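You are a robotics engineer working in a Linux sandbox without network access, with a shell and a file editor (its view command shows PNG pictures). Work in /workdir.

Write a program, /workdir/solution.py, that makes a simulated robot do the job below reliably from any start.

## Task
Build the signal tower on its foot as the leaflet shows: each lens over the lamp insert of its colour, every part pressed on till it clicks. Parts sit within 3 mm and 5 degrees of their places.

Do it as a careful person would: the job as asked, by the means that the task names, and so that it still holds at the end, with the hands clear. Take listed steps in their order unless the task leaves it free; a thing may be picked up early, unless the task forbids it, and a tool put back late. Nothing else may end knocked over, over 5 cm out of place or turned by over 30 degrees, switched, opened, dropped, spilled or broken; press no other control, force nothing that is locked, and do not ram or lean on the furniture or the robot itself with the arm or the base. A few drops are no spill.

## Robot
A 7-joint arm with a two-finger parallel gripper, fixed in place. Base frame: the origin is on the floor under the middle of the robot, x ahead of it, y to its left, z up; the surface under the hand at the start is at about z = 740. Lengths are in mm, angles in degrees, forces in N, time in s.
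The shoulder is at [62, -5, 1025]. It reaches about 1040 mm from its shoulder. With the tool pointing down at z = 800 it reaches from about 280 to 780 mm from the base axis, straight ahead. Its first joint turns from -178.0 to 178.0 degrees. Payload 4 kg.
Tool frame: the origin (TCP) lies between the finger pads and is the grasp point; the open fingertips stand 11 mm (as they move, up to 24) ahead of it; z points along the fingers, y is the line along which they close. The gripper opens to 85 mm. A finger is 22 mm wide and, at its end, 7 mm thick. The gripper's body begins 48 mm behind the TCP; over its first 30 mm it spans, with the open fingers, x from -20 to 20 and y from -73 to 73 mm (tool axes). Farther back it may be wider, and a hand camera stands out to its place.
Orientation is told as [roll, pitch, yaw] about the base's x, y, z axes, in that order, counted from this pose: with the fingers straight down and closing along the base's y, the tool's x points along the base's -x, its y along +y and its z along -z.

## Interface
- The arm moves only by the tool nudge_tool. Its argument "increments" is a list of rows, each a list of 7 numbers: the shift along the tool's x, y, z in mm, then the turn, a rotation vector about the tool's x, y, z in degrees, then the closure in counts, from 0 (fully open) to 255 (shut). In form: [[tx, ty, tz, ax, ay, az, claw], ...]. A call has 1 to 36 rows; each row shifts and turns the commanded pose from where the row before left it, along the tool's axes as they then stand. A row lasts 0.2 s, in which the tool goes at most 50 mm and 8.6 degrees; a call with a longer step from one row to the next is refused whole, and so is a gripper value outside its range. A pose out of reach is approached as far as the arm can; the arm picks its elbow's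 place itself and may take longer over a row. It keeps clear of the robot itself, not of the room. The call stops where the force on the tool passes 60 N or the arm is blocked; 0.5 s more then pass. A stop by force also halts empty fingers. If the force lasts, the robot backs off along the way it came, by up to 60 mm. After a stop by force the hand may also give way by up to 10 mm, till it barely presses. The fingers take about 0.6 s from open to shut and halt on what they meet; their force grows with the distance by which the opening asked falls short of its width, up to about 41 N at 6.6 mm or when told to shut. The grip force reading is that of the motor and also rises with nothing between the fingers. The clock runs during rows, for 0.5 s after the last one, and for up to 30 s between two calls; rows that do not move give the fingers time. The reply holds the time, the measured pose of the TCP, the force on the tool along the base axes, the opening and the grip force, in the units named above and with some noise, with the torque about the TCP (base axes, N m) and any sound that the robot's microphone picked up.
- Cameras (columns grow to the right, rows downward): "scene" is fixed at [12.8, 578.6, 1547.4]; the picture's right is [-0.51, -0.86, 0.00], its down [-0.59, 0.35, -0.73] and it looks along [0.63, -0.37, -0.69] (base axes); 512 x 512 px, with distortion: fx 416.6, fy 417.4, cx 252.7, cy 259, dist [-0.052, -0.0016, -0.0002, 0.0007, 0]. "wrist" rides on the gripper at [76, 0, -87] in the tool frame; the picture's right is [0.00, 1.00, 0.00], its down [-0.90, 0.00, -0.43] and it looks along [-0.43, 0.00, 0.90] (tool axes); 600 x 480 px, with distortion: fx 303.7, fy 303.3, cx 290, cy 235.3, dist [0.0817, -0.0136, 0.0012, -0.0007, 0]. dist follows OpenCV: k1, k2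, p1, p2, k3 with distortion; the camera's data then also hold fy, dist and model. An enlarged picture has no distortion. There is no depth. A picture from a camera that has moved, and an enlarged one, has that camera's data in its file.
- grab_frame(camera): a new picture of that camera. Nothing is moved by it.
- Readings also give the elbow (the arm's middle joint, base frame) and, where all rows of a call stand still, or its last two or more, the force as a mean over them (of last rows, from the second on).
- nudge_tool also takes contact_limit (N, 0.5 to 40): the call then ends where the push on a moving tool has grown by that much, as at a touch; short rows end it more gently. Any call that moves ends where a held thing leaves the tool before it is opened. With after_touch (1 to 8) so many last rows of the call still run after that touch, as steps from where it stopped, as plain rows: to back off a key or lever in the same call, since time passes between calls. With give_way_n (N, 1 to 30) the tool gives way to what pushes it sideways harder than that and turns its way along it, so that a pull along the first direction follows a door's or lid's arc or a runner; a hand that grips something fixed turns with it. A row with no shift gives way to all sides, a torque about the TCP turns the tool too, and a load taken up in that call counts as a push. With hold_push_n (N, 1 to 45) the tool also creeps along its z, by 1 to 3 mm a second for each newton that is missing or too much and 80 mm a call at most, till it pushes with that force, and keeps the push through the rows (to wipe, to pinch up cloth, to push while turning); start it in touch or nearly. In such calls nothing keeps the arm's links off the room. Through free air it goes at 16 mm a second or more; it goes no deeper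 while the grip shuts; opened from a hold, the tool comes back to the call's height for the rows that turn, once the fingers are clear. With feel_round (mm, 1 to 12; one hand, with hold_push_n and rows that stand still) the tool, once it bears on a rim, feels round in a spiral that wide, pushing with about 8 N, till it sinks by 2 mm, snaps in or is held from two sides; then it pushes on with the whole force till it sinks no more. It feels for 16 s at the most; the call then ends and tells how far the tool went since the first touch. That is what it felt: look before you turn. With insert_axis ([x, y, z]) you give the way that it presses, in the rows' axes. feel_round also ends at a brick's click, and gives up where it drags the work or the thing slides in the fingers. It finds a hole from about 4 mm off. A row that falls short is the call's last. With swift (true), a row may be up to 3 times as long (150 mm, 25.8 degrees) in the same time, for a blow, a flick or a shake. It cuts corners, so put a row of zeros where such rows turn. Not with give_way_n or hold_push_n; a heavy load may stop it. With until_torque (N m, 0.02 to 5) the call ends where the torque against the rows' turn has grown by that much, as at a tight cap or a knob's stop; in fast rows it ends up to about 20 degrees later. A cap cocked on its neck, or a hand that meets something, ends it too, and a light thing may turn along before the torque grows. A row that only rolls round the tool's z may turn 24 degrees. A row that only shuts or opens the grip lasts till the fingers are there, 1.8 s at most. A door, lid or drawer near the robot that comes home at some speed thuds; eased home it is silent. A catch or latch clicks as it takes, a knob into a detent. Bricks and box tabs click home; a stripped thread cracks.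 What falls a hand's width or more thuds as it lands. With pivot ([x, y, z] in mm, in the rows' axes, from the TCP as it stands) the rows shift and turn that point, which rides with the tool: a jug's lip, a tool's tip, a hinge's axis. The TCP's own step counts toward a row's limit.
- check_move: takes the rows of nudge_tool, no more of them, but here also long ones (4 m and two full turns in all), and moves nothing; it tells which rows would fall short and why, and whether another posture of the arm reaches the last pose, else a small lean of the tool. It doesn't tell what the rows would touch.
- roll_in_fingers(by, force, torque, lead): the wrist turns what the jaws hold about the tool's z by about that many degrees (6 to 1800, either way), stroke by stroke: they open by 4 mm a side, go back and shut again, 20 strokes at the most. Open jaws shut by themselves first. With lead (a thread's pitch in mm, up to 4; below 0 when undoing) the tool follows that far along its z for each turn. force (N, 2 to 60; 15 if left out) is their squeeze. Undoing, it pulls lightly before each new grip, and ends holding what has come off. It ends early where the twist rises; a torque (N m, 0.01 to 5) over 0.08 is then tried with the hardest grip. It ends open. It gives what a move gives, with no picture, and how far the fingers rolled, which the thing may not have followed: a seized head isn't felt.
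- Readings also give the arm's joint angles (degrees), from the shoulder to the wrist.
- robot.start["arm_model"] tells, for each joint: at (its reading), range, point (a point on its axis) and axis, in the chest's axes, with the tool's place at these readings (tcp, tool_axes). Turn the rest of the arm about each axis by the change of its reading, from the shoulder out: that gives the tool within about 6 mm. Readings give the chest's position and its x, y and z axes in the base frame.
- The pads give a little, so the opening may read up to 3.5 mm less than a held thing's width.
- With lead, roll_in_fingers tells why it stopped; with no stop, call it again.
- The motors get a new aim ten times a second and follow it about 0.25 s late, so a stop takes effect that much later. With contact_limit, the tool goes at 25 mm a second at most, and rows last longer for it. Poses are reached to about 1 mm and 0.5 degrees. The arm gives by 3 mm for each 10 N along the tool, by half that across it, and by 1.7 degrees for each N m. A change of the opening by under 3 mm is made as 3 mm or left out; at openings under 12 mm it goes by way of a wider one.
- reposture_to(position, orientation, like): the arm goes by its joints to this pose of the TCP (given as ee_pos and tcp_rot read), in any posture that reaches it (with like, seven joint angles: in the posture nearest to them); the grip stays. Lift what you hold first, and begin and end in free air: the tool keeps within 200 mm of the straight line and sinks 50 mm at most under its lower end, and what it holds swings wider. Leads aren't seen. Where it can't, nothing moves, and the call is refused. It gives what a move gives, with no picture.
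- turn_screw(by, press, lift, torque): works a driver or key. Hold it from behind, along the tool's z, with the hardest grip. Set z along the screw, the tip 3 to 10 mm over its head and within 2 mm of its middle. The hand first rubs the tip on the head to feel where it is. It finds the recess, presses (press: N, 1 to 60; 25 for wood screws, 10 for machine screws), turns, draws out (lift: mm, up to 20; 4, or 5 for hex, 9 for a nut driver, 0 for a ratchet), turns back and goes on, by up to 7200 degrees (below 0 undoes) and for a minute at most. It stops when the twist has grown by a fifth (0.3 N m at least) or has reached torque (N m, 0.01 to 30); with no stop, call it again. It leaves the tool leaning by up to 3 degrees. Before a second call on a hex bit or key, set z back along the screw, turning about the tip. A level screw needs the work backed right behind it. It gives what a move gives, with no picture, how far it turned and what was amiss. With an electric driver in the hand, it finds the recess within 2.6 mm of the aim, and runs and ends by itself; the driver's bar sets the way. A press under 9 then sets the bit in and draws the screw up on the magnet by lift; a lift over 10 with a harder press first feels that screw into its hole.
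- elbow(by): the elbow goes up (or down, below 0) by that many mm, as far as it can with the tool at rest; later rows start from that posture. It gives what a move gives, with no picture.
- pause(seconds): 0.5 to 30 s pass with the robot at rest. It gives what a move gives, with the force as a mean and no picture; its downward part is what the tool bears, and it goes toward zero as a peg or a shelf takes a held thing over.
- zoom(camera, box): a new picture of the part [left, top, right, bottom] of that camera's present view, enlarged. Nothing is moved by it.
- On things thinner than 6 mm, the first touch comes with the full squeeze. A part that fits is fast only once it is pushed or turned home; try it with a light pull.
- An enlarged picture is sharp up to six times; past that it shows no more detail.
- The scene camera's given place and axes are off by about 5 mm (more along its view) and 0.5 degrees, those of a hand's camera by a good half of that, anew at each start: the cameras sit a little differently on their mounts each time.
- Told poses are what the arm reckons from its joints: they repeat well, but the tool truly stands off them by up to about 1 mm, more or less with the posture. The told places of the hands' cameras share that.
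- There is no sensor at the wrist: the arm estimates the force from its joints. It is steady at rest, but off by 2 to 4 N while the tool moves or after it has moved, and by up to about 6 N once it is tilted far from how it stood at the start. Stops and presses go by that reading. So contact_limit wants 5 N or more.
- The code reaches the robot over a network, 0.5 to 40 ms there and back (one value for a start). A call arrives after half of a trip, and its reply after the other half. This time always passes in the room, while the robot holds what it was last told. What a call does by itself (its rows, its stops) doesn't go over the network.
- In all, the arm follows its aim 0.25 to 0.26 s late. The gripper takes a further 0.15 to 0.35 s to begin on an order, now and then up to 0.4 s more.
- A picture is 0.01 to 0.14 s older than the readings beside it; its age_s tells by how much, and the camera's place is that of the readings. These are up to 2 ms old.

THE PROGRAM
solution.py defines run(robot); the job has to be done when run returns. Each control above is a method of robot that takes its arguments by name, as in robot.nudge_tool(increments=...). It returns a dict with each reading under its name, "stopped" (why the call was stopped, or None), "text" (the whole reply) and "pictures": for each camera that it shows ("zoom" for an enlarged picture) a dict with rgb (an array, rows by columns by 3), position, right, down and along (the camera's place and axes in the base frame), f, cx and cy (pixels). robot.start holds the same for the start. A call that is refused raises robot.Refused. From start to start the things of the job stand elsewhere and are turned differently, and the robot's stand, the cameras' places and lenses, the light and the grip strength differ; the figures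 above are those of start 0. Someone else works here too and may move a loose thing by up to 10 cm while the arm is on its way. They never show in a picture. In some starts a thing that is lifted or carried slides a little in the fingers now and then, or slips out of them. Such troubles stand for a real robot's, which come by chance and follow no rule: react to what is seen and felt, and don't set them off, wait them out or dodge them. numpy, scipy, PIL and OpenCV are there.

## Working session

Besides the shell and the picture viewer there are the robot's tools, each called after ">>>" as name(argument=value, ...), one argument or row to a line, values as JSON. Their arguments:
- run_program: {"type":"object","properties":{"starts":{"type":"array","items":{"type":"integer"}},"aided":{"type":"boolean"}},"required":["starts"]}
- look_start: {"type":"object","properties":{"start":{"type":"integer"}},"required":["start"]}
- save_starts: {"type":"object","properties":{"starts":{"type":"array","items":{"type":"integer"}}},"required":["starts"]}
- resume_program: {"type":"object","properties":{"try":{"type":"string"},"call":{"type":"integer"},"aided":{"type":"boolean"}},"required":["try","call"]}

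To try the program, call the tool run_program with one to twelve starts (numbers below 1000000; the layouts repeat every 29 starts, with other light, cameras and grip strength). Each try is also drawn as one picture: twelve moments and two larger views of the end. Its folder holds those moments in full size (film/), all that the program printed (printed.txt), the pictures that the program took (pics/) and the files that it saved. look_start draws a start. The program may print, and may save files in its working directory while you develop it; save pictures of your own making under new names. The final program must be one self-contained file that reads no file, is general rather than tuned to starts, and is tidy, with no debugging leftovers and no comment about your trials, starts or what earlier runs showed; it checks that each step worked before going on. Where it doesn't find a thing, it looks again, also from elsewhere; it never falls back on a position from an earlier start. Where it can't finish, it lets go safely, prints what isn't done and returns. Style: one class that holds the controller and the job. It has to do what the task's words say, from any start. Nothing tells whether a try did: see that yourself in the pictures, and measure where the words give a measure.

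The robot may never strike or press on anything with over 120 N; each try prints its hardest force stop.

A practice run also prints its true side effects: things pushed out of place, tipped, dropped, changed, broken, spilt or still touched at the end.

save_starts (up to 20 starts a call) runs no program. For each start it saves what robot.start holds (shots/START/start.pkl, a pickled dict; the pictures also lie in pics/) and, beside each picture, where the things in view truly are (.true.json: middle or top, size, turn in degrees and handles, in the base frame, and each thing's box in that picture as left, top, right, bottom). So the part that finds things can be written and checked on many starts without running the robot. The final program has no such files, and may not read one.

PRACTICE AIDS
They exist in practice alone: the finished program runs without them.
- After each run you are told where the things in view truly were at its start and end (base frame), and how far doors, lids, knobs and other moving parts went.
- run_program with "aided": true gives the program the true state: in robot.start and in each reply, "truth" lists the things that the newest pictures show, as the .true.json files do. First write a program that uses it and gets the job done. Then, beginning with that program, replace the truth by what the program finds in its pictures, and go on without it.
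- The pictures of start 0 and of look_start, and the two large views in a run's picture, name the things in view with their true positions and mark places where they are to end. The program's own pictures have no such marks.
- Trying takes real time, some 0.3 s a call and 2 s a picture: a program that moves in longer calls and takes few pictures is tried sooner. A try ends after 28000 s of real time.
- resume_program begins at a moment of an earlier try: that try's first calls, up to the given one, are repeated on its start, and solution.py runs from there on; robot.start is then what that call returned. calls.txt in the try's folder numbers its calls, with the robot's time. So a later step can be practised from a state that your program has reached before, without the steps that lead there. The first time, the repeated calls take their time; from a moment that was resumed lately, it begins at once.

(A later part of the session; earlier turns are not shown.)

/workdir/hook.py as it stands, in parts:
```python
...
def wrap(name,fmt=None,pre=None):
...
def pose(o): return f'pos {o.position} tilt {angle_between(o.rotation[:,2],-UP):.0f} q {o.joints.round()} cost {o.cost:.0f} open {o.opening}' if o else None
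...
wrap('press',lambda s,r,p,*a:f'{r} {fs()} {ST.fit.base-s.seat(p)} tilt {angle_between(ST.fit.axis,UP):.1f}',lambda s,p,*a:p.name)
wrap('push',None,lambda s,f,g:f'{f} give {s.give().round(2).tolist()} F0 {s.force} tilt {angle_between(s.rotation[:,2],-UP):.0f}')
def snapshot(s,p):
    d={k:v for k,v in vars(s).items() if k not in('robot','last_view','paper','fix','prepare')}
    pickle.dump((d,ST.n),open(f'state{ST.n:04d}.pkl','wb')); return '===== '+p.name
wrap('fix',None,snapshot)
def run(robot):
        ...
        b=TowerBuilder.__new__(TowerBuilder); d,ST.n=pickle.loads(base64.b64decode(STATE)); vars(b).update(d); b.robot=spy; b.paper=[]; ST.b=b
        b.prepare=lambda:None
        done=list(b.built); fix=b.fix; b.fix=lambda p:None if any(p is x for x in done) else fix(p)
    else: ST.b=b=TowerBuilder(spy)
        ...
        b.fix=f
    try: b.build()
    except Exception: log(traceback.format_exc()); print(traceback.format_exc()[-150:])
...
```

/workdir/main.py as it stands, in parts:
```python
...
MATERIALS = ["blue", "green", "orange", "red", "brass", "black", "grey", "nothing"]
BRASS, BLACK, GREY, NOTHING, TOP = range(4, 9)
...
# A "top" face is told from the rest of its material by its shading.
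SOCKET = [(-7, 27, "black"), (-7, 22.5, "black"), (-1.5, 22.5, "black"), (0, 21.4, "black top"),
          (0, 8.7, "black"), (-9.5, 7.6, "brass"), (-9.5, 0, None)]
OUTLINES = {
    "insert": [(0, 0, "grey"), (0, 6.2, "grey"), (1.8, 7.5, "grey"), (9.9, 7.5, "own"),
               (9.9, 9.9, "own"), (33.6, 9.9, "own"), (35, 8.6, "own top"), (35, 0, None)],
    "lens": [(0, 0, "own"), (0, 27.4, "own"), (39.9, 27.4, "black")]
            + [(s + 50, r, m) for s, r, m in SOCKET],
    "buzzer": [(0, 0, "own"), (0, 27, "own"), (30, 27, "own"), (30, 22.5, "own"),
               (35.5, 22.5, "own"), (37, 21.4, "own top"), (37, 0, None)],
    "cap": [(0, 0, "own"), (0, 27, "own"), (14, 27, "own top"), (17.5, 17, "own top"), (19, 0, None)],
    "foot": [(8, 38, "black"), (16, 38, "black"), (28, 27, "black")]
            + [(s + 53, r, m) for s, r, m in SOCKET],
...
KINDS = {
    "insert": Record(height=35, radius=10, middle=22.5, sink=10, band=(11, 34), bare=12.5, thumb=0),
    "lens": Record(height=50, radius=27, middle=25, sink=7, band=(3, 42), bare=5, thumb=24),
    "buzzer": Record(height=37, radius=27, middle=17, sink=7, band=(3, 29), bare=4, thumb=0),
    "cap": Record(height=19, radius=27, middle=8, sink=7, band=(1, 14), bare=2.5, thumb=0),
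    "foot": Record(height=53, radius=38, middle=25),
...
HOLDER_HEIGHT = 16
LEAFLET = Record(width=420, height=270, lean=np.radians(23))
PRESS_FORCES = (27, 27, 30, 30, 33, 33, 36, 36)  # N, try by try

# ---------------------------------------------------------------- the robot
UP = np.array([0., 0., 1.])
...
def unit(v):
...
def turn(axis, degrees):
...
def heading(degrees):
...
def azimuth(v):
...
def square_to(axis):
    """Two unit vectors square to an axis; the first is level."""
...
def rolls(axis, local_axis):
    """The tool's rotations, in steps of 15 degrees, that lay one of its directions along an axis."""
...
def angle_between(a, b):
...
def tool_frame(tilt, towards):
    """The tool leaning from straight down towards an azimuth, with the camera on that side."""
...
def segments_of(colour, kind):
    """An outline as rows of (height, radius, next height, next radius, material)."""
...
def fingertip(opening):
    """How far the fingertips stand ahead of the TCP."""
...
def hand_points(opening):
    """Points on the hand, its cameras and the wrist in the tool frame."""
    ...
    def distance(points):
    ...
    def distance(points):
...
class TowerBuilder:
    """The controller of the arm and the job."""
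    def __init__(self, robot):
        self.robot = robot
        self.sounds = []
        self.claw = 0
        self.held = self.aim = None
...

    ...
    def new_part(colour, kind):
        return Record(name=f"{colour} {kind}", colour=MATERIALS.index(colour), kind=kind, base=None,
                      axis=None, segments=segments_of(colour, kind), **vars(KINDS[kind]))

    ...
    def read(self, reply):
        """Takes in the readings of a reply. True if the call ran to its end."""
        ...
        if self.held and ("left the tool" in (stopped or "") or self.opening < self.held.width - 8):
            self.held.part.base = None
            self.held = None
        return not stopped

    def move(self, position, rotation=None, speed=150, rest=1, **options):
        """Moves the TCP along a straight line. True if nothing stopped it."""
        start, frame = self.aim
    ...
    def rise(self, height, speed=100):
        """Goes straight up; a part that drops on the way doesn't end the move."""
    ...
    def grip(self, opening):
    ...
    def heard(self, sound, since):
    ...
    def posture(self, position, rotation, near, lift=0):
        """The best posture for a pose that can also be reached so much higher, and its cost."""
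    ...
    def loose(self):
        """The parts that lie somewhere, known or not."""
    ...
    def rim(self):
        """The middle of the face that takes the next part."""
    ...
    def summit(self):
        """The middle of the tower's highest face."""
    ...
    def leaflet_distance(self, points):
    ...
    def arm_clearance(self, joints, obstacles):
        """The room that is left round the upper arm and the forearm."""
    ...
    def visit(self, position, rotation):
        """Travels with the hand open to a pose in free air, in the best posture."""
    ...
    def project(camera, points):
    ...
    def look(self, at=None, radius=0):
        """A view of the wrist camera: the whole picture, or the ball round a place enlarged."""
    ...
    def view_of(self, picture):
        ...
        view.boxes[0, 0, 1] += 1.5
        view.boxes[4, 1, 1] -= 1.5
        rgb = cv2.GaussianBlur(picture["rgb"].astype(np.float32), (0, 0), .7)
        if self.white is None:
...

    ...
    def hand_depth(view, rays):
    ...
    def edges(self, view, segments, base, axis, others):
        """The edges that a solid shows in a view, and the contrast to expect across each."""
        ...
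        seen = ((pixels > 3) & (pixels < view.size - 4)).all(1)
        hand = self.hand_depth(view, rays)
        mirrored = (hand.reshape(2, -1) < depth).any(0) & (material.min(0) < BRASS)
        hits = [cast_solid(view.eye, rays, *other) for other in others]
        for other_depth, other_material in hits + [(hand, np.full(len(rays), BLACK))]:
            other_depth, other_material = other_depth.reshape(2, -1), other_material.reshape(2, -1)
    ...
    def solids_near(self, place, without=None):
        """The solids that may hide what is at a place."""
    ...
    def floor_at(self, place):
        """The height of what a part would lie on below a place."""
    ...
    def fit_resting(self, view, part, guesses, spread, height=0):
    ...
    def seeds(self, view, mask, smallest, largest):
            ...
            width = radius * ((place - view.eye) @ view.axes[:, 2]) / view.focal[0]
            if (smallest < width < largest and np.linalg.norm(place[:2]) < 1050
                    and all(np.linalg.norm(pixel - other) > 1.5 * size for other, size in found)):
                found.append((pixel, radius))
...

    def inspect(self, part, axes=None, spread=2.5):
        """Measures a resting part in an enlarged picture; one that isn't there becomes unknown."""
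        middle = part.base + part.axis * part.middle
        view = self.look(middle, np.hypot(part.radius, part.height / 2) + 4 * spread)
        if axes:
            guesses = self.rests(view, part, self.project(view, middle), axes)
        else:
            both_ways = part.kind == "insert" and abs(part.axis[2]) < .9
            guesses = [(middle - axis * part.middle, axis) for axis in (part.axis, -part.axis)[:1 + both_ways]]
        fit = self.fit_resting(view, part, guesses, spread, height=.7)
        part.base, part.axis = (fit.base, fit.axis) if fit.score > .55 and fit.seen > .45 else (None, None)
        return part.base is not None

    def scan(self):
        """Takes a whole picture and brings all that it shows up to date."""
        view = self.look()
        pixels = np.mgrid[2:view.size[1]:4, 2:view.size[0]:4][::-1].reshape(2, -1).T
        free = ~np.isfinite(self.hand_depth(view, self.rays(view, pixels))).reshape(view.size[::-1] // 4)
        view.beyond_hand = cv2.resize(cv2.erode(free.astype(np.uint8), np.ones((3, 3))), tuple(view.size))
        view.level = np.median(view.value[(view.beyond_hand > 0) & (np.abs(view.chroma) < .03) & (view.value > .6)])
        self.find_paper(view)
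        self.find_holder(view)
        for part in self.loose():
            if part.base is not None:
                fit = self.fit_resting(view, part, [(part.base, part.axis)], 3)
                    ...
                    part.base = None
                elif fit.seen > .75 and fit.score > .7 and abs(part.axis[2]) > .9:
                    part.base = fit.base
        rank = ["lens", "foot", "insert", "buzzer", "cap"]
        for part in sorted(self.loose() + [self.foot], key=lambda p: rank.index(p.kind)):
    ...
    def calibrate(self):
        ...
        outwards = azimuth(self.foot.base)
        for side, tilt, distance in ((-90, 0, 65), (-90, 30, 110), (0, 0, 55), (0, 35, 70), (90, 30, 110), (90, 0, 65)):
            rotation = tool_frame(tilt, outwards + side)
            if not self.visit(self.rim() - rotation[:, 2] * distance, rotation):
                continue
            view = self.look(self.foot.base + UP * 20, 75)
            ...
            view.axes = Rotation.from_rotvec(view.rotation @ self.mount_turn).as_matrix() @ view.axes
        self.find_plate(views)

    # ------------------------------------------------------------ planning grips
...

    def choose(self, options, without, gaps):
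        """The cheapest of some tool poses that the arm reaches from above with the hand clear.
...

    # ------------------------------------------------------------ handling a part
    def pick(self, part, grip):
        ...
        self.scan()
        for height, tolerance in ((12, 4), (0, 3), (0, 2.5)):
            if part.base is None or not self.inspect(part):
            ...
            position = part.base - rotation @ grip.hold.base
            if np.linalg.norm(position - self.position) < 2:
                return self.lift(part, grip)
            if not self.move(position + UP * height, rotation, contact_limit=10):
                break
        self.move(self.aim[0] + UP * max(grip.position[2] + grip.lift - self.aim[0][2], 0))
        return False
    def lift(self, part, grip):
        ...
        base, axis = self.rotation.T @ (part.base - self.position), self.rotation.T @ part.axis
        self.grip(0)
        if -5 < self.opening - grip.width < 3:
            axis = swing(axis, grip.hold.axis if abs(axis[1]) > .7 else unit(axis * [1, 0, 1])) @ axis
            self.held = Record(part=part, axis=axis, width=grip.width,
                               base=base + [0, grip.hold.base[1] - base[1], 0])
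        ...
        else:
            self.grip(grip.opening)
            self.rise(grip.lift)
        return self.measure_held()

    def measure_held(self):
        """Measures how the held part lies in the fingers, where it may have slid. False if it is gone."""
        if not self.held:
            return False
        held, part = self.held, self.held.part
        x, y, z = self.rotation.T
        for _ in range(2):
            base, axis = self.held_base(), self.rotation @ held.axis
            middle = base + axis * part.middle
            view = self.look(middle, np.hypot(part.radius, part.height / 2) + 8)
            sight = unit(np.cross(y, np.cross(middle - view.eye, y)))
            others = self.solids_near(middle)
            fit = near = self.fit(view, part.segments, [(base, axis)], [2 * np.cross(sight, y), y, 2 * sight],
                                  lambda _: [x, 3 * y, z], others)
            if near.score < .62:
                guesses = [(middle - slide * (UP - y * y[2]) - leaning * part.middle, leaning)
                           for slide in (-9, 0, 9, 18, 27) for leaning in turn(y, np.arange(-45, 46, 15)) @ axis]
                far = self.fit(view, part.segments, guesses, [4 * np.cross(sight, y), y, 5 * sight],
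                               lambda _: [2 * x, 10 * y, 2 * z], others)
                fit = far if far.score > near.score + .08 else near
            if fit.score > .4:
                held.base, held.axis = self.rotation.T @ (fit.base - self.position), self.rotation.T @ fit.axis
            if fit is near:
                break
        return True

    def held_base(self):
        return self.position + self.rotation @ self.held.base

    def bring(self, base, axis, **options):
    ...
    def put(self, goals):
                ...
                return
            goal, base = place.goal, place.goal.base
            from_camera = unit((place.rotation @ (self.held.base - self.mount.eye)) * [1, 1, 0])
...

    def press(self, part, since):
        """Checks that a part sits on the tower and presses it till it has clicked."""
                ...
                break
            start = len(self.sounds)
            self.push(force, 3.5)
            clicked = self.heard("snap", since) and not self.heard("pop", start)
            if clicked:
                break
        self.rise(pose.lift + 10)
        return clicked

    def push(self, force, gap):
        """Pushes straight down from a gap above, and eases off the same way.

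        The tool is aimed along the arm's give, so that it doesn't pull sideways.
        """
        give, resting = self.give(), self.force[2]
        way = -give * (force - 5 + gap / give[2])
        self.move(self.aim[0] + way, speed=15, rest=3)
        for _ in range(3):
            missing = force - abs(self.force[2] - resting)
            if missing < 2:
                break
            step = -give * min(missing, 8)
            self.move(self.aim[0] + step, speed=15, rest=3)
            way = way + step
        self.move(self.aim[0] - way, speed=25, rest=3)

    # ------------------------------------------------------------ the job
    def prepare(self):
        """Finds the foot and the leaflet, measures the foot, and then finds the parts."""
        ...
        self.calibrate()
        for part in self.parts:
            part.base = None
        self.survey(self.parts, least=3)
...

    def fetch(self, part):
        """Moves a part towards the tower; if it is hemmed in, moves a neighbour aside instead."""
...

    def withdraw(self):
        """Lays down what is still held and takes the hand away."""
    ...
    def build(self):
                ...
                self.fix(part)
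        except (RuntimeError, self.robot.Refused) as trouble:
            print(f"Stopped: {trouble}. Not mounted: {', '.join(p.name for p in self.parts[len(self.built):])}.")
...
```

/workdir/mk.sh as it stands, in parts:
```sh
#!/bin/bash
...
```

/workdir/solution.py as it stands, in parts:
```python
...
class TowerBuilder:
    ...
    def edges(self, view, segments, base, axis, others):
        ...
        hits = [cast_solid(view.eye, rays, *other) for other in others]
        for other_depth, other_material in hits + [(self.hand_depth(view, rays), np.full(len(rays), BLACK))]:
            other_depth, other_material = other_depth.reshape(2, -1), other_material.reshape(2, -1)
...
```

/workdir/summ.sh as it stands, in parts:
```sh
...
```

View /workdir/tmp/m1.png

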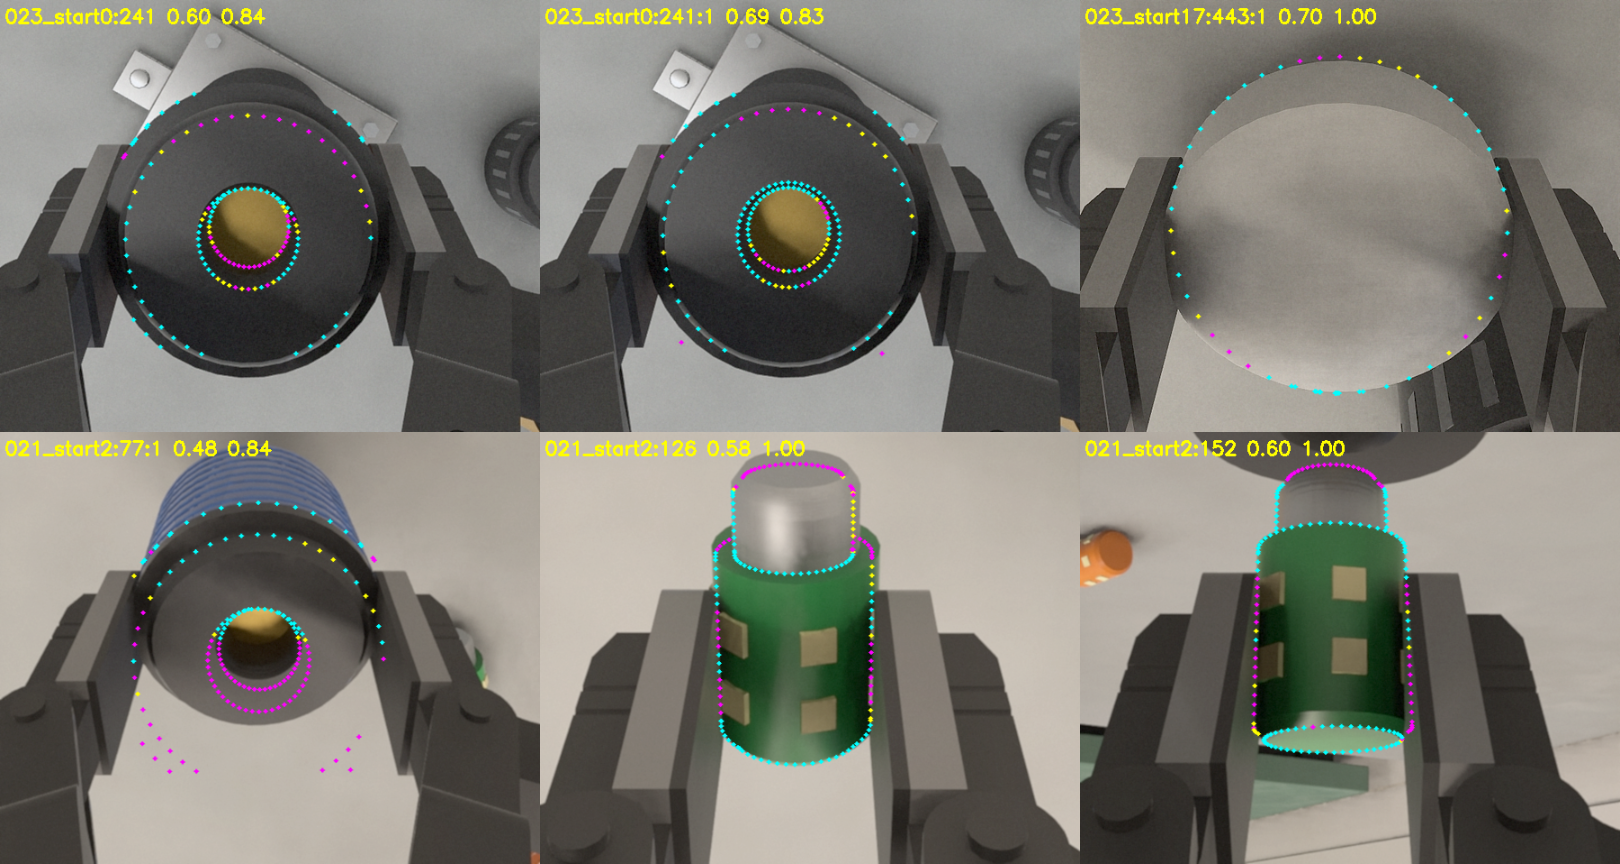

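```bash
cd /workdir && python - <<'EOF'
s=open('main.py').read()
def rep(a,b,n=1):
    global s
    assert s.count(a)==n,(s.count(a),a)
    s=s.replace(a,b)
rep('''        hand = self.hand_depth(view, rays)
        mirrored = (hand.reshape(2, -1) < depth).any(0) & (material.min(0) < BRASS)
''','''        local = (points - view.position) @ view.rotation
        pad = view.boxes[0]
        mirrored = (np.abs(np.abs(local[:, 1]) - pad[0, 1]) < 4) & (np.abs(normals @ view.rotation[:, 1]) > .8)
        mirrored &= (np.abs(local[:, 0]) < 16) & (local[:, 2] < pad[1, 2] + 3)
''')
rep('hits + [(hand, np.full(len(rays), BLACK))]','hits + [(self.hand_depth(view, rays), np.full(len(rays), BLACK))]')
open('main.py','w').write(s)
EOF
cat > tmp/t_slip.py <<'EOF'
exec(open('replay.py').read())
from multiprocessing import Pool
import collections
def prep(d):
    kind=kind_of(d); seg=seg_for(d); col=[m for m in seg[:,4].astype(int)%8 if m<4]
    return B.new_part(MATERIALS[col[0]] if col else 'grey' if kind=='cap' else 'black',kind)
def measure(d,v,part,base,axis):
    B.look=lambda *a:v; B.solids_near=lambda *a:d['others']
    B.held=Record(part=part,base=B.rotation.T@(base-B.position),axis=B.rotation.T@axis,width=20)
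    B.measure_held(); return B.held_base(),B.rotation@B.held.axis
def one(a):
    i,d=a; rng=np.random.default_rng(i); v=view_for(d); part=prep(d); r=d['result']; x,y,z=B.rotation.T
    b0,a0=measure(d,v,part,r.base,r.axis); out=[(np.linalg.norm(np.cross(b0-r.base,r.axis)),angle_between(a0,r.axis),0,0,0)]
    for k in range(2):
        g=unit(-UP+y*y[2]) if rng.random()<.7 else unit(rng.normal()*x+rng.normal()*z)*.5
        m=rng.uniform(2,9 if part.kind in('insert','cap') else 22); ang=rng.uniform(-15,15)
        R=turn(y,ang); mid=r.base+r.axis*part.middle; ax=R@r.axis
        t=time.process_time(); b1,a1=measure(d,v,part,mid-g*m-ax*part.middle,ax)
        out.append((np.linalg.norm(np.cross(b1-r.base,r.axis)),angle_between(a1,r.axis),m*np.linalg.norm(g),ang,time.process_time()-t))
    return d['run'],d['n'],part.kind,out
ds=[]
for run in sys.argv[1:]:
    F={}
    for d in load_fits(run):
        if d['tag']=='measure_held' and d['n'] not in F: F[d['n']]=d
    L=[d for d in F.values() if d['result'].score>.55 and (t:=truth_of(d,d['result'])) is not None and np.linalg.norm(t)<2.6]
    ds+=[d for d in L if kind_of(d)!='cap'][::2]+[d for d in L if kind_of(d)=='cap'][:8]
with Pool(2) as p: R=p.map(one,list(enumerate(ds)))
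G=collections.defaultdict(list)
for run,n,kind,out in R:
    for k,o in enumerate(out):
        G[kind,k>0].append(o)
        if o[0]>3 or o[1]>6: print(run[4:],n,kind,'err %.1f %.1f slip %.0f %.0f'%o[:4],end='; ')
print()
for k,v in sorted(G.items()):
    v=np.array(v); print(k,len(v),'median',np.median(v[:,:2],0),'p90',np.percentile(v[:,:2],90,0),'bad',((v[:,0]>3)|(v[:,1]>6)).sum(),'cpu %.1f'%v[:,4].mean())
EOF
time python tmp/t_slip.py 023_start0 023_start13 023_start17
```

```text
start0 44 insert err 1.6 6.1 slip 4 -14; start0 44 insert err 1.2 6.5 slip 8 12; start0 237 lens err 4.8 7.0 slip 0 0; start0 237 lens err 11.1 16.6 slip 21 -9; start0 237 lens err 6.5 9.5 slip 9 -8; start0 241 lens err 5.1 7.3 slip 0 0; start0 241 lens err 8.4 12.4 slip 4 -13; start0 241 lens err 5.0 7.2 slip 10 15; start0 304 insert err 5.0 3.4 slip 5 -12; start0 304 insert err 6.0 4.1 slip 6 -14; start0 339 lens err 5.0 8.0 slip 16 -7; start0 339 lens err 6.5 10.7 slip 21 2; start0 373 buzzer err 11.0 59.4 slip 21 -7; start0 373 buzzer err 4.5 6.4 slip 8 7; start0 377 buzzer err 14.8 63.4 slip 11 -11; start0 377 buzzer err 14.8 63.4 slip 10 -13; start0 407 cap err 0.4 12.0 slip 3 -12; start0 407 cap err 3.0 8.8 slip 5 15; start0 409 cap err 5.3 34.5 slip 6 -11; start0 409 cap err 2.2 16.9 slip 7 11; start13 90 lens err 7.7 12.0 slip 7 -13; start13 90 lens err 23.7 36.0 slip 7 -10; start13 94 lens err 5.2 9.9 slip 8 -11; start13 94 lens err 18.4 27.7 slip 21 9; start13 132 insert err 4.0 7.8 slip 1 -13; start13 171 lens err 6.7 11.6 slip 11 -12; start13 202 cap err 6.5 52.1 slip 2 -10; start13 208 cap err 1.0 26.7 slip 8 -8; start13 208 cap err 1.4 15.5 slip 5 9; start13 229 cap err 1.7 16.1 slip 9 -14; start17 42 insert err 0.3 7.2 slip 6 9; start17 291 cap err 2.2 16.8 slip 6 -13; start17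 297 cap err 5.1 7.2 slip 6 -4; start17 299 cap err 2.7 8.1 slip 5 10; start17 299 cap err 2.2 16.6 slip 5 -10; start17 315 cap err 7.1 49.5 slip 8 -11; start17 319 cap err 3.2 6.0 slip 7 5; start17 319 cap err 4.2 11.8 slip 4 13; 
('buzzer', False) 2 median [0.1 0.2] p90 [0.1 0.2] bad 0 cpu 0.0
('buzzer', True) 4 median [12.9 61.4] p90 [14.8 63.4] bad 4 cpu 0.3
('cap', False) 20 median [0.1 0.3] p90 [0.1 0.4] bad 0 cpu 0.0
('cap', True) 40 median [0.2 0.8] p90 [ 4.3 17.9] bad 15 cpu 0.2
('insert', False) 22 median [0.3 0.3] p90 [0.6 1.1] bad 0 cpu 0.0
('insert', True) 44 median [0.6 0.7] p90 [1.6 5.6] bad 6 cpu 0.1
('lens', False) 18 median [0.1 0.1] p90 [1.6 2.3] bad 2 cpu 0.0
('lens', True) 36 median [0.1 0.1] p90 [ 8.1 12.2] bad 11 cpu 0.6
real	0m28.227s
user	0m52.286s
sys	0m0.213s
```

```bash
cd /workdir && python - <<'EOF'
s=open('main.py').read()
a=s.index('    def measure_held(self):'); b=s.index('    def held_base(self):')
s=s[:a]+'''    def measure_held(self):
        """Measures how the held part lies in the fingers, where it may have slid. False if it is gone."""
        if not self.held:
            return False
        held, part = self.held, self.held.part
        x, y, z = self.rotation.T
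        for _ in range(2):
            base, axis = self.held_base(), self.rotation @ held.axis
            middle = base + axis * part.middle
            view = self.look(middle, np.hypot(part.radius, part.height / 2) + 10)
            sight = unit(np.cross(y, np.cross(middle - view.eye, y)))
            others = self.solids_near(middle)
            fits = [self.fit(view, part.segments, [(base, axis)], [2 * np.cross(sight, y), y, 2 * sight],
                             lambda _: [x, 3 * y, z], others)]
            if fits[0].score < held.score - .04:
                slides = np.outer(np.arange(-.3, 1.1, .25) * part.radius, y * y[2] - UP)
                for leaning in turn(y, [0, -8, 8, -16, 16, -26, 26, -38, 38]) @ axis:
                    fits.append(self.fit(view, part.segments, [(middle + slide - leaning * part.middle, leaning)
                                                               for slide in slides],
                                         [4 * np.cross(sight, y), y, 4 * sight], lambda _: [x, 5 * y, z], others))
            fit = max(fits, key=lambda fit: fit.score - .003 * angle_between(fit.axis, axis) - .03 * (fit is not fits[0]))
            if fit.score > .4:
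                held.base, held.axis = self.rotation.T @ (fit.base - self.position), self.rotation.T @ fit.axis
                held.score = fit.score
            if fit is fits[0]:
                break
        return True

'''+s[b:]
s=s.replace("self.held = Record(part=part, axis=axis, width=grip.width,","self.held = Record(part=part, axis=axis, width=grip.width, score=.8,")
open('main.py','w').write(s)
s=open('tmp/t_slip.py').read()
s=s.replace("width=20)","width=20,score=sc)").replace("def measure(d,v,part,base,axis):","def measure(d,v,part,base,axis,sc=1):")
s=s.replace("angle_between(a0,r.axis),0,0,0)]","angle_between(a0,r.axis),0,0,0,0,B.held.score)]; ref=B.held.score")
s=s.replace("ax*part.middle,ax)","ax*part.middle,ax,ref)").replace("time.process_time()-t))","time.process_time()-t,ref,B.held.score))")
s=s.replace("'err %.1f %.1f slip %.0f %.0f'%o[:4]","'err %.1f %.1f slip %.0f %.0f'%o[:4],'%.2f/%.2f'%o[5:]")
open('tmp/t_slip.py','w').write(s)
EOF
time python tmp/t_slip.py 023_start0 023_start13 023_start17
```

```text
start0 237 lens err 5.5 7.9 slip 0 0 0.00/0.70; start0 237 lens err 4.9 7.1 slip 21 -9 0.70/0.71; start0 237 lens err 6.5 9.5 slip 9 -8 0.70/0.75; start0 241 lens err 5.0 7.3 slip 0 0 0.00/0.70; start0 241 lens err 8.4 12.4 slip 4 -13 0.70/0.71; start0 241 lens err 5.0 7.3 slip 10 15 0.70/0.70; start0 304 insert err 5.0 3.4 slip 5 -12 0.85/0.87; start0 304 insert err 6.0 4.1 slip 6 -14 0.85/0.86; start0 339 lens err 4.5 7.5 slip 16 -7 0.62/0.65; start0 409 cap err 2.2 16.9 slip 6 -11 0.80/0.80; start13 90 lens err 7.7 12.0 slip 7 -13 0.62/0.56; start13 94 lens err 5.2 9.9 slip 8 -11 0.59/0.58; start17 42 insert err 0.3 7.2 slip 6 9 0.87/0.85; 
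('buzzer', False) 2 median [0.1 2.2] p90 [0.1 2.2] bad 0 cpu 0.0
('buzzer', True) 4 median [0.1 2.3] p90 [0.1 2.4] bad 0 cpu 1.2
('cap', False) 20 median [0.1 0.3] p90 [0.1 0.4] bad 0 cpu 0.0
('cap', True) 40 median [0.1 0.4] p90 [0.2 0.8] bad 1 cpu 0.8
('insert', False) 22 median [0.3 0.3] p90 [0.6 1.1] bad 0 cpu 0.0
('insert', True) 44 median [0.4 0.6] p90 [1.1 1.4] bad 3 cpu 0.6
('lens', False) 18 median [0.1 0.1] p90 [1.6 2.3] bad 2 cpu 0.0
('lens', True) 36 median [0.1 0.1] p90 [5.1 8.5] bad 7 cpu 1.5
real	1m45.478s
user	3m19.128s
sys	0m0.296s
```

```bash
cd /workdir && python - <<'EOF'
s=open('main.py').read()
a='''        view.boxes[4, 1, 1] -= 1.5
'''
assert a in s
s=s.replace(a,a+'''        view.boxes[8, 1, 2] = -55
''')
open('main.py','w').write(s)
EOF
time python tmp/t_slip.py 023_start0 023_start13 023_start17; cat > tmp/t_m3.py <<'EOF'
exec(open('tmp/t_model.py').read().split("if __name__=='__main__':\n    runs")[0])
runs=['023_start0','023_start13','023_start17']
solve('cap',runs,[[(1,1)],[(2,0)],[(2,1)]])
solve('lens',runs,[[(1,1)],[(2,0)],[(2,1)],[(4,1),(5,1)],[(5,0)],[(6,1)],[(7,1)],[(8,1)],[(8,0),(9,0)]])
solve('buzzer',runs+['021_start2'],[[(1,1)],[(2,0),(3,0)],[(3,1),(4,1)],[(5,1)]])
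solve('insert',runs,[[(1,1)],[(2,0)],[(2,1),(3,1)],[(3,0),(4,0)],[(5,0)],[(6,1)],[(4,1),(5,1)]])
EOF
python tmp/t_m3.py
```

```text
start0 237 lens err 4.6 6.7 slip 21 -9 0.66/0.67; start0 237 lens err 7.3 10.7 slip 9 -8 0.66/0.66; start0 241 lens err 7.1 10.3 slip 4 -13 0.64/0.68; start0 304 insert err 5.0 3.4 slip 5 -12 0.85/0.87; start0 304 insert err 6.0 4.1 slip 6 -14 0.85/0.86; start0 409 cap err 2.2 16.9 slip 6 -11 0.80/0.80; start17 42 insert err 0.3 7.2 slip 6 9 0.87/0.85; 
('buzzer', False) 2 median [0.1 1.7] p90 [0.1 1.8] bad 0 cpu 0.0
('buzzer', True) 4 median [0.  1.4] p90 [0.1 1.8] bad 0 cpu 1.0
('cap', False) 20 median [0.1 0.3] p90 [0.1 0.4] bad 0 cpu 0.0
('cap', True) 40 median [0.1 0.4] p90 [0.2 0.8] bad 1 cpu 0.7
('insert', False) 22 median [0.3 0.3] p90 [0.6 1.1] bad 0 cpu 0.0
('insert', True) 44 median [0.4 0.6] p90 [1.1 1.4] bad 3 cpu 0.6
('lens', False) 18 median [0.1 0.1] p90 [0.2 0.3] bad 0 cpu 0.0
('lens', True) 36 median [0.1 0.1] p90 [0.2 0.4] bad 3 cpu 1.7
cap 40 rms 0.066 [(0.0, 0.0), (0.0, 27.03), (14.02, 26.97), (17.5, 17.0), (19.0, 0.0)] [0.2  0.13 0.2 ]
lens 40 rms 0.133 [(0.0, 0.0), (0.0, 27.65), (39.4, 27.67), (43.0, 27.0), (43.0, 25.32), (45.43, 25.32), (50.0, 22.09), (50.0, 8.96), (41.29, 7.64), (41.29, 0.0)] [0.03 0.07 0.03 0.43 0.65 0.02 0.01 0.02 0.13]
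buzzer 19 rms 0.101 [(0.0, 0.0), (0.0, 26.99), (29.79, 27.0), (29.79, 22.76), (35.5, 22.76), (37.0, 21.61), (37.0, 0.0)] [0.05 0.08 0.05 0.03]
insert 40 rms 0.082 [(0.0, 0.0), (0.0, 6.16), (1.84, 7.51), (9.73, 7.51), (9.73, 9.95), (33.37, 9.95), (35.0, 8.53), (35.0, 0.0)] [0.05 0.05 0.02 0.03 0.05 0.03 0.02]
real	1m47.024s
user	3m25.278s
sys	0m0.279s
```

```bash
cd /workdir && python - <<'EOF'
s=open('main.py').read()
def rep(a,b,n=1):
    global s
    assert s.count(a)==n,(s.count(a),a)
    s=s.replace(a,b)
rep('''SOCKET = [(-7, 27, "black"), (-7, 22.5, "black"), (-1.5, 22.5, "black"), (0, 21.4, "black top"),
          (0, 8.7, "black"), (-9.5, 7.6, "brass"), (-9.5, 0, None)]''','''SOCKET = [(-7, 27, "black"), (-7, 22.7, "black"), (-1, 22.7, "black"), (0, 22, "black top"),
          (0, 9, "black"), (-8.8, 7.6, "brass"), (-8.8, 0, None)]''')
rep('(0, 27.4, "own"), (39.9, 27.4, "black")','(0, 27.5, "own"), (39.6, 27.5, "black")')
rep('''(30, 22.5, "own"),
               (35.5, 22.5, "own"), (37, 21.4, "own top")''','''(30, 22.7, "own"),
               (35.5, 22.7, "own"), (37, 21.6, "own top")''')
rep('''(9.9, 7.5, "own"),
               (9.9, 9.9, "own"), (33.6, 9.9, "own")''','''(9.8, 7.5, "own"),
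               (9.8, 9.9, "own"), (33.5, 9.9, "own")''')
open('main.py','w').write(s)
EOF
cat > tmp/t_m3.py <<'EOF'
exec(open('tmp/t_model.py').read().split("if __name__=='__main__':\n    runs")[0])
runs=['023_start0','023_start13','023_start17']
solve('lens',runs,[[(1,1)],[(2,0)],[(2,1)],[(6,1)],[(7,1)],[(8,1)],[(8,0),(9,0)]])
solve('foot',runs,[[(0,1),(1,1)],[(1,0)],[(2,0)],[(3,0),(4,0)],[(6,1)],[(7,1)],[(8,1)],[(8,0),(9,0)]])
EOF
python tmp/t_m3.py; python tmp/t_show.py 023_start0:241 023_start13:90 023_start0:9 023_start0:15 023_start0:373 023_start17:213 2>&1 | tail -1; grep -o "^\[[0-9]*" <(ls runs/023_start0/f00[01]* | sed 's/.*f0*/[/') | tr '\n' ' '
```

```text
lens 40 rms 0.136 [(0.0, 0.0), (0.0, 27.63), (39.18, 27.64), (43.0, 27.0), (43.0, 22.7), (49.0, 22.7), (50.0, 22.1), (50.0, 8.96), (42.62, 7.58), (42.62, 0.0)] [0.03 0.07 0.02 0.02 0.01 0.02 0.11]
foot 19 rms 0.141 [(8.0, 38.12), (14.47, 38.12), (29.55, 27.0), (45.39, 27.0), (45.39, 22.7), (52.0, 22.7), (53.0, 21.87), (53.0, 8.69), (43.07, 7.64), (43.07, 0.0)] [0.07 0.15 0.51 0.09 0.04 0.02 0.02 0.11]
IndexError: list index out of range
[8 [10 [12 [15 [17 [19 
```

```bash
cd /workdir && python - <<'EOF'
s=open('main.py').read()
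def rep(a,b,n=1):
    global s
    assert s.count(a)==n,(s.count(a),a)
    s=s.replace(a,b)
def between(a,b,new):
    global s
    i=s.index(a); j=s.index(b,i); s=s[:i]+new+s[j:]
rep('''(0, 9, "black"), (-8.8, 7.6, "brass"), (-8.8, 0, None)]''','''(0, 8.9, "black"), (-9.3, 7.6, "brass"), (-9.3, 0, None)]''')
rep('''[(8, 38, "black"), (16, 38, "black"), (28, 27, "black")]''','''[(8, 38, "black"), (15, 38, "black"), (29, 27, "black")]''')
between('    def choose(self','    # ------------------------------------------------------------ handling a part','''    def room_for(self, position, rotation, openings, obstacles):
        """The room between the hand and each obstacle; the hand's body keeps a few mm more."""
        local = np.vstack([hand_points(opening) for opening in openings])
        points, spare = position + local @ rotation.T, 4 * (local[:, 2] < -40)
        if (points[:, 2] - 2 * spare).min() < self.table + 1:
            return np.zeros(1)
        return np.array([(distance(points) - spare).min() for distance in obstacles])

    def choose(self, options, without, gaps, limit=np.inf):
        """The cheapest of some tool poses that the arm reaches from above with the hand clear.

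        An option has a position, a rotation, the width between the fingers, a lift
        and a cost. The chosen one also gets an opening and its joints when lifted.
        """
        obstacles, best = self.obstacles(without), None
        for option in sorted(options, key=lambda option: option.cost):
            if option.cost >= limit:
                break
            joints, awkward = self.posture(option.position + UP * option.lift, option.rotation,
                                           self.joints, -option.lift)
            for gap in gaps:
                cost, opening = option.cost + awkward + 9 * (gaps[0] - gap), option.width + 2 * gap
                if cost >= limit:
                    break
                room = self.room_for(option.position, option.rotation, (option.width, opening), obstacles)
                cost += (.5 * np.maximum(10 - room, 0) ** 2 + 25 * np.maximum(2.5 - room, 0)).sum()
                if room.min() > .5 and cost < limit and self.arm_clearance(joints, obstacles) > 10:
                    best, limit = Record(**{**vars(option), "cost": cost}, opening=opening, joints=joints), cost
        return best

    def plan_place(self, hold, goals, limit=np.inf):
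        """The tool pose that brings a part, held in a given way, to the first goal that allows it."""
        for goal in goals:
            options = []
            for rotation in rolls(goal.axis, hold.axis):
                tilt, position = angle_between(rotation[:, 2], -UP), goal.base - rotation @ hold.base
                if goal.on_tower and tilt < 95:
                    lift, drop = self.summit()[2] + 10 - goal.base[2], 0
                    cost = 60 * ((rotation @ self.mount.eye)[2] < 0)
                elif not goal.on_tower and tilt < 62:
                    lowest = position[2] + (hand_points(hold.width) @ rotation[2]).min()
                    lift, drop = 65, np.clip(self.table + 1.5 - lowest, 0, 10)
                    cost = 15 * drop
                else:
                    continue
                options.append(Record(position=position + UP * drop, rotation=rotation, width=hold.width, lift=lift,
                                      goal=goal, base=goal.base + UP * drop, cost=goal.cost + cost + tilt ** 2 / 80))
            best = self.choose(options, hold.part, [5], limit)
            if best:
                return best
        return None

    def holds_of(self, part, rotation):
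        """How a resting part best lies between the pads of a tool so turned, and ways near their edges."""
        axis, up = rotation.T @ part.axis, rotation[2]
        by_ends = abs(axis[1]) > .7
        width, level = (part.height, part.height / 2) if by_ends else (2 * part.radius, np.mean(part.band))
        line = (np.arange(-6, 7)[:, None] * np.array([1., 0, 0]) if by_ends
                else (np.arange(*part.band)[:, None] + .5 - level) * axis)
        tip = fingertip(width)
        middles = np.mgrid[-14:15, 0:1, -30:9:.5].reshape(3, -1).T + UP * tip
        contact = middles[:, None] + line
        touching = (np.abs(contact[..., 0]) < 9.5) & (np.abs(contact[..., 2] - tip + 18) < 17)
        overlap = touching.sum(1)
        centre = (contact * touching[..., None]).sum(1) / np.maximum(overlap, 1)[:, None]
        bases = middles - axis * level
        corners = np.array(list(product((-11, 11), (-width / 2 - 7, width / 2 + 7), [tip])))
        floor = self.floor_at(part.base + part.axis * part.middle)
        over_floor = (corners @ up).min() - bases @ up + part.base[2] - floor
        over_base = (corners @ axis).min() - bases @ axis - part.bare if axis[2] < .2 and not by_ends else 4
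        inmost = bases[:, 2] + min(axis[2] * part.height, 0) - part.radius * np.hypot(*axis[:2])
        merit = (np.minimum(overlap, 24) - .3 * np.abs((centre - bases) @ axis - part.middle)
                 - .2 * np.abs(centre[:, 0]) + .3 * np.minimum(tip - centre[:, 2], 10)
                 + .6 * np.minimum(over_floor, 4) + .2 * np.minimum(over_floor, 12)
                 + .5 * np.minimum(over_base, 4) - 8 * (over_base < 0))
        merit[(overlap < 8) | (over_floor < 1.8) | (inmost < tip - 52)] = -np.inf
        if not np.isfinite(merit).any():
            return []
        pulls = [(0, 0, 0), (0, 0, 1.5), *product((-3, -1.3, 1.3, 3), [0], (0, 3))]
        return [Record(part=part, base=bases[i], axis=axis, width=width,
                       cost=2 * max(16 - overlap[i], 0) + 4 * (merit.max() - merit[i]))
                for i in {np.argmax(merit + middles @ pull) for pull in pulls}]

    def plan_grip(self, part, goals):
        """The tool pose for picking a part that also suits putting it down."""
        best, limit, sight = None, np.inf, unit(self.mount.eye)
        leans = sorted(range(-170, 190, 10), key=abs)
        for axis in [turn([0, 1., 0], lean) @ -UP for lean in leans] + [heading(90), heading(-90)]:
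            grips = []
            for rotation in rolls(part.axis, axis):
                tilt, slant = angle_between(rotation[:, 2], -UP), abs(rotation[2, 1])
                cost = tilt ** 2 / 80 + 80 * slant + 2 * max(28 - angle_between(axis, sight), 0)
                for hold in self.holds_of(part, rotation) if tilt < 62 and slant < .55 and cost < limit else ():
                    position = part.base - rotation @ hold.base
                    lowest = position[2] + (hand_points(hold.width) @ rotation[2]).min()
                    grips.append(Record(position=position, rotation=rotation, width=hold.width, hold=hold,
                                        lift=max(self.table + 62 - lowest, 30), cost=cost + hold.cost))
            grip = self.choose(grips, part, [8, 5.5, 3.5, 2], limit)
            place = grip and self.plan_place(grip.hold, goals, limit - grip.cost)
            if place:
                best, limit = grip, grip.cost + place.cost
                best.cost, best.direct = limit, place.goal.on_tower
        return best

''')
rep("goal, base = place.goal, place.goal.base","goal, base = place.goal, place.base")
open('main.py','w').write(s)
EOF
python tmp/t_state.py runs/023_start13/state0185.pkl runs/023_start17/state0262.pkl; cat > tmp/t_allplan.py <<'EOF'
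exec(open('tmp/t_state.py').read().split("if __name__=='__main__':\n  ims")[0])
for f in sorted(sum((glob.glob(f'runs/{a}/state*.pkl') for a in sys.argv[1:]),[])):
    b=load_state(f); p=b.parts[len(b.built)]
    if p.base is None: continue
    t=time.time(); goals=b.goals(p,False); g=b.plan_grip(p,goals)
    print(f[5:-4],p.name,'%.1fs'%(time.time()-t),g and ('cost %.0f open %.0f lean %.0f tilt %.0f'%(g.cost,g.opening,np.degrees(np.arctan2(g.hold.axis[0],-g.hold.axis[2])),angle_between(g.rotation[:,2],-UP)),g.hold.base,g.direct))
EOF
python tmp/t_allplan.py 023_start0 023_start13 023_start17 | grep insert
```

```text
orange insert [ 463.6 -270.1  749.5] [ 0.3 -1.   0. ] (array([ 459.8, -355.3,  739.9]), 47.63008117675781, 98.98491668701172, 22.823884963989258) 46 [ 630.3 -204.3  739.9]
1.5814781188964844 (array([ 461.8, -284.6,  771.7]), np.float64(464.1610631418464), 31.0, array([ 1. ,  0. , -0.2]), array([-9.2, -0. , 24.9]))
red insert [709.   85.5 750.6] [-0.1 -1.  -0. ] (array([ 610.8, -141.9,  740.7]), 90.0635178387165, 100.88741302490234, 22.9695987701416) 90 [640.1  98.2 740.7]
0.9816186428070068 (array([706.7,  46.1, 771.3]), np.float64(284.8101966579777), 24, array([ 1. , -0. , -0.2]), array([-35.2,   0. ,  27.4]))
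023_start0/state0033 blue insert 1.1s ('cost 201 open 36 lean 80 tilt 18', array([-24.2,  -0. ,  26.9]), True)
023_start0/state0097 green insert 0.3s ('cost 131 open 36 lean -40 tilt 49', array([12.5,  0. , 39.7]), True)
023_start0/state0164 orange insert 1.1s ('cost 406 open 36 lean -100 tilt 18', array([23.2,  0. , 18.1]), False)
023_start0/state0253 red insert 0.4s ('cost 143 open 36 lean 70 tilt 20', array([-23.1,   0. ,  28.7]), True)
023_start13/state0030 blue insert 0.6s ('cost 179 open 36 lean -40 tilt 50', array([11.5, -0. , 40.7]), True)
023_start13/state0106 green insert 0.4s ('cost 135 open 36 lean -30 tilt 60', array([ 8.3, -0. , 41.5]), True)
023_start13/state0185 orange insert 1.5s ('cost 464 open 31 lean 80 tilt 18', array([-9.2, -0. , 24.9]), False)
023_start17/state0031 blue insert 0.7s ('cost 179 open 36 lean 80 tilt 10', array([-24.2,   0. ,  24.9]), True)
023_start17/state0097 green insert 1.3s ('cost 331 open 51 lean 86 tilt 0', array([  8. , -17.5,  21.5]), False)
023_start17/state0198 orange insert 0.3s ('cost 134 open 36 lean -40 tilt 50', array([12.5, -0. , 39.2]), True)
023_start17/state0262 red insert 1.0s ('cost 285 open 24 lean 80 tilt 10', array([-35.2,   0. ,  27.4]), True)
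```

```bash
cd /workdir && python - <<'EOF'
s=open('main.py').read()
def rep(a,b,n=1):
    global s
    assert s.count(a)==n,(s.count(a),a)
    s=s.replace(a,b)
def between(a,b,new):
    global s
    i=s.index(a); j=s.index(b,i); s=s[:i]+new+s[j:]
rep('''                best.cost, best.direct = limit, place.goal.on_tower
''','''                best.cost = limit
''')
rep('''        self.sounds = []
''','''        self.sounds, self.last_press = [], 0
''')
rep('''axis=None, segments=segments_of(colour, kind), **vars(KINDS[kind]))''','''axis=None, taken=0, segments=segments_of(colour, kind), **vars(KINDS[kind]))''')
# leaflet hides
rep('''            if (smallest < width < largest and np.linalg.norm(place[:2]) < 1050
''','''            on_leaflet = self.leaflet and self.leaflet_distance(np.linspace(view.eye, place, 30)).min() < -20
            if (smallest < width < largest and np.linalg.norm(place[:2]) < 1050 and not on_leaflet
''')
between('    def inspect(self','    def scan(self):','''    def inspect(self, part, axes=None, spread=2.5):
        """Measures a resting part in an enlarged picture; one that isn't there becomes unknown."""
        middle = part.base + part.axis * part.middle
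        view = self.look(middle, np.hypot(part.radius, part.height / 2) + 4 * spread)
        if axes:
            guesses = self.rests(view, part, self.project(view, middle), axes)
        else:
            both_ways = part.kind == "insert" and abs(part.axis[2]) < .9
            guesses = [(middle - axis * part.middle, axis) for axis in (part.axis, -part.axis)[:1 + both_ways]]
        fit = self.fit_resting(view, part, guesses, spread, height=.7)
        if fit.seen < .45:
            return True
        if fit.score < .68:
            middle = fit.base + fit.axis * part.middle
            axes = [turn(side, lean) @ fit.axis for side in square_to(fit.axis) for lean in (-12, 0, 12)]
            sight = unit(middle - view.eye)
            leaning = self.fit(view, part.segments, [(middle - axis * part.middle, axis) for axis in axes],
                               [*np.multiply(square_to(sight), spread), 5 * sight],
                               lambda axis: np.multiply(square_to(axis), 8), self.solids_near(middle, part))
            fit = leaning if leaning.score > fit.score + .1 else fit
        part.base, part.axis = (fit.base, fit.axis) if fit.score > .55 else (None, None)
        return part.base is not None

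''')
rep('''                elif fit.seen > .75 and fit.score > .7 and abs(part.axis[2]) > .9:
                    part.base = fit.base
''','''                elif fit.seen > .75 and fit.score > .7:
                    part.base, part.axis = fit.base, fit.axis
''')
rep('''        for side, tilt, distance in ((-90, 0, 65), (-90, 30, 110), (0, 0, 55), (0, 35, 70), (90, 30, 110), (90, 0, 65)):
            rotation = tool_frame(tilt, outwards + side)
            if not self.visit(self.rim() - rotation[:, 2] * distance, rotation):
''','''        for side, tilt, distance, aside in ((0, 35, 280, 170), (-90, 0, 65, 0), (-90, 30, 110, 0), (0, 0, 55, 0),
                                            (0, 35, 70, 0), (90, 30, 110, 0), (90, 0, 65, 0), (0, 35, 280, -170)):
            rotation = tool_frame(tilt, outwards + side)
            if not self.visit(self.rim() + rotation @ [0, aside, -distance], rotation):
''')
rep('''        self.find_plate(views)
''','''        self.find_plate([view for view in views if np.linalg.norm(view.eye - self.foot.base) < 350])
''')
rep('''        for height, tolerance in ((12, 4), (0, 3), (0, 2.5)):''','''        for height, tolerance in ((12, 7), (0, 3), (0, 2.5)):''')
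rep('''            if np.linalg.norm(position - self.position) < 2:
                return self.lift(part, grip)
''','''            if np.linalg.norm(position - self.position) < 2:
                return self.lift(part, grip)
            if height and self.room_for(position, rotation, [grip.opening], self.obstacles(part)).min() < -.5:
                break
''')
rep('''            return np.zeros(1)
''','''            return np.array([-np.inf])
''')
rep('''        else:
            self.grip(grip.opening)
            self.rise(grip.lift)
        return self.measure_held()
''','''        else:
            part.base = None
            self.grip(grip.opening)
            self.rise(grip.lift)
        return self.measure_held()
''')
rep('''        self.grip(0)
        if -5''','''        part.taken = len(self.sounds)
        self.grip(0)
        if -5''')
rep('def press(self, part, since):','def press(self, part):')
between('''            start = len(self.sounds)
            self.push(force, 3.5)''','''    # ------------------------------------------------------------ the job''','''            start = len(self.sounds)
            self.push(force, 3.5, till_click=not self.heard("pop", self.last_press))
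            clicked = self.heard("snap", part.taken) and not self.heard("pop", start)
            if clicked:
                self.last_press = len(self.sounds)
                break
        self.rise(pose.lift + 10)
        return clicked

    def push(self, force, gap, till_click):
        """Pushes straight down from a gap above, and eases off the same way.

        The tool is aimed along the arm's give, so that it doesn't pull sideways.
        """
        give, resting, start = self.give(), self.force[2], len(self.sounds)
        way = -give * (force - 5 + gap / give[2])
        self.move(self.aim[0] + way, speed=15, rest=3)
        for _ in range(3):
            missing = force - abs(self.force[2] - resting)
            if missing < 2 or till_click and self.heard("snap", start):
                break
            step = -give * min(missing, 8)
            self.move(self.aim[0] + step, speed=15, rest=3)
            way = way + step
        self.move(self.aim[0] - way, speed=25, rest=3)

''')
between('    def fetch(self, part):','    def withdraw(self):','''    def fetch(self, part, aside=False):
        """Brings a part to the tower, or to a free spot for a better grip. False if it offers no grip."""
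        goals = self.goals(part, aside)
        grip = self.plan_grip(part, goals)
        if grip and self.pick(part, grip):
            self.put(goals)
            if self.held:
                self.put(self.goals(part, aside=True))
            if self.held:
                raise RuntimeError(f"the {part.name} could not be put down")
        return grip is not None

    def make_room(self, part):
        """Takes a closer look at a part that is hemmed in, and if need be moves a neighbour aside."""
        for side in (0, 45, -45, 90, -90):
            rotation = tool_frame(30, azimuth(part.base) + side)
            if self.visit(part.base - rotation[:, 2] * 130, rotation):
                self.scan()
                break
        if part.base is None or self.plan_grip(part, self.goals(part, aside=False)):
            return
        others = [(np.linalg.norm(other.base - part.base), other) for other in self.loose()
                  if other is not part and other.base is not None]
        if not any(self.fetch(other, aside=True) for distance, other in sorted(others, key=lambda pair: pair[0])
                   if distance < 120):
            raise RuntimeError(f"there is no way to grip the {part.name}")

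    def clear_foot(self):
        """Moves those parts away from the foot that the tower would hem in once it has grown."""
        for count, _ in product(range(2, len(self.parts)), range(3)):
            part = self.parts[count]
            if part.base is not None and np.linalg.norm(part.base - self.foot.base) < 120:
                self.built = self.parts[:count]
                grip = self.plan_grip(part, self.goals(part, aside=False))
                self.built = []
                if not grip or grip.cost > 260:
                    self.fetch(part, aside=True)

    def advance(self):
        """Makes one try at the next part. After a joint has popped, the top part is checked again."""
        part = self.parts[len(self.built)]
        self.find(part)
        on_tower = self.floor_at(part.base + part.axis * part.middle) > self.table + HOLDER_HEIGHT
        if self.built and not on_tower and self.heard("pop", self.last_press):
            self.built.pop()
        elif not self.is_seated(part) and not self.fetch(part):
            self.make_room(part)
        elif self.is_seated(part) and self.press(part):
            self.built.append(part)

''')
between('''            for part in self.parts:
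                self.fix(part)''','''        except (RuntimeError''','''            self.clear_foot()
            for _ in range(TRIES):
                if len(self.built) < len(self.parts):
                    self.advance()
            if len(self.built) < len(self.parts):
                raise RuntimeError("the tries are used up")
''')
rep('''PRESS_FORCES = (27, 27, 30, 30, 33, 33, 36, 36)  # N, try by try
''','''PRESS_FORCES = (27, 27, 30, 33, 36)  # N, push by push
TRIES = 45  # for all parts together
''')
open('main.py','w').write(s)
s=open('hook.py').read()
rep("lambda s,f,g:f'{f} give","lambda s,f,g,till_click:f'{f} {till_click} give")
rep("def snapshot(s,p):\n","def snapshot(s):\n    p=s.parts[len(s.built)]\n    if STOP and len(s.built)>=STOP: raise RuntimeError('dev stop')\n")
rep("wrap('fix',None,snapshot)","wrap('advance',None,snapshot); wrap('clear_foot',None,lambda s:''); wrap('make_room',None,lambda s,p:p.name); wrap('survey',lambda s,r,*a,**k:r,lambda s,*a,**k:'')")
rep("'paper','fix','prepare')","'paper','clear_foot','prepare')")
between("        b.prepare=lambda:None\n","    try: b.build()","""        b.prepare=b.clear_foot=lambda:None
    else: ST.b=b=TowerBuilder(spy)
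""")
open('hook.py','w').write(s)
EOF
sed -i 's/,g.direct))/))/' tmp/t_allplan.py; sed -i 's/60 N"/60 N\\|make_room"/' summ.sh; ./mk.sh; which pyflakes; python -m pyflakes --version
```

```text
which: no pyflakes in (/usr/local/sbin:/usr/local/bin:/usr/sbin:/usr/bin:/sbin:/bin)
python3.13: No module named pyflakes
```

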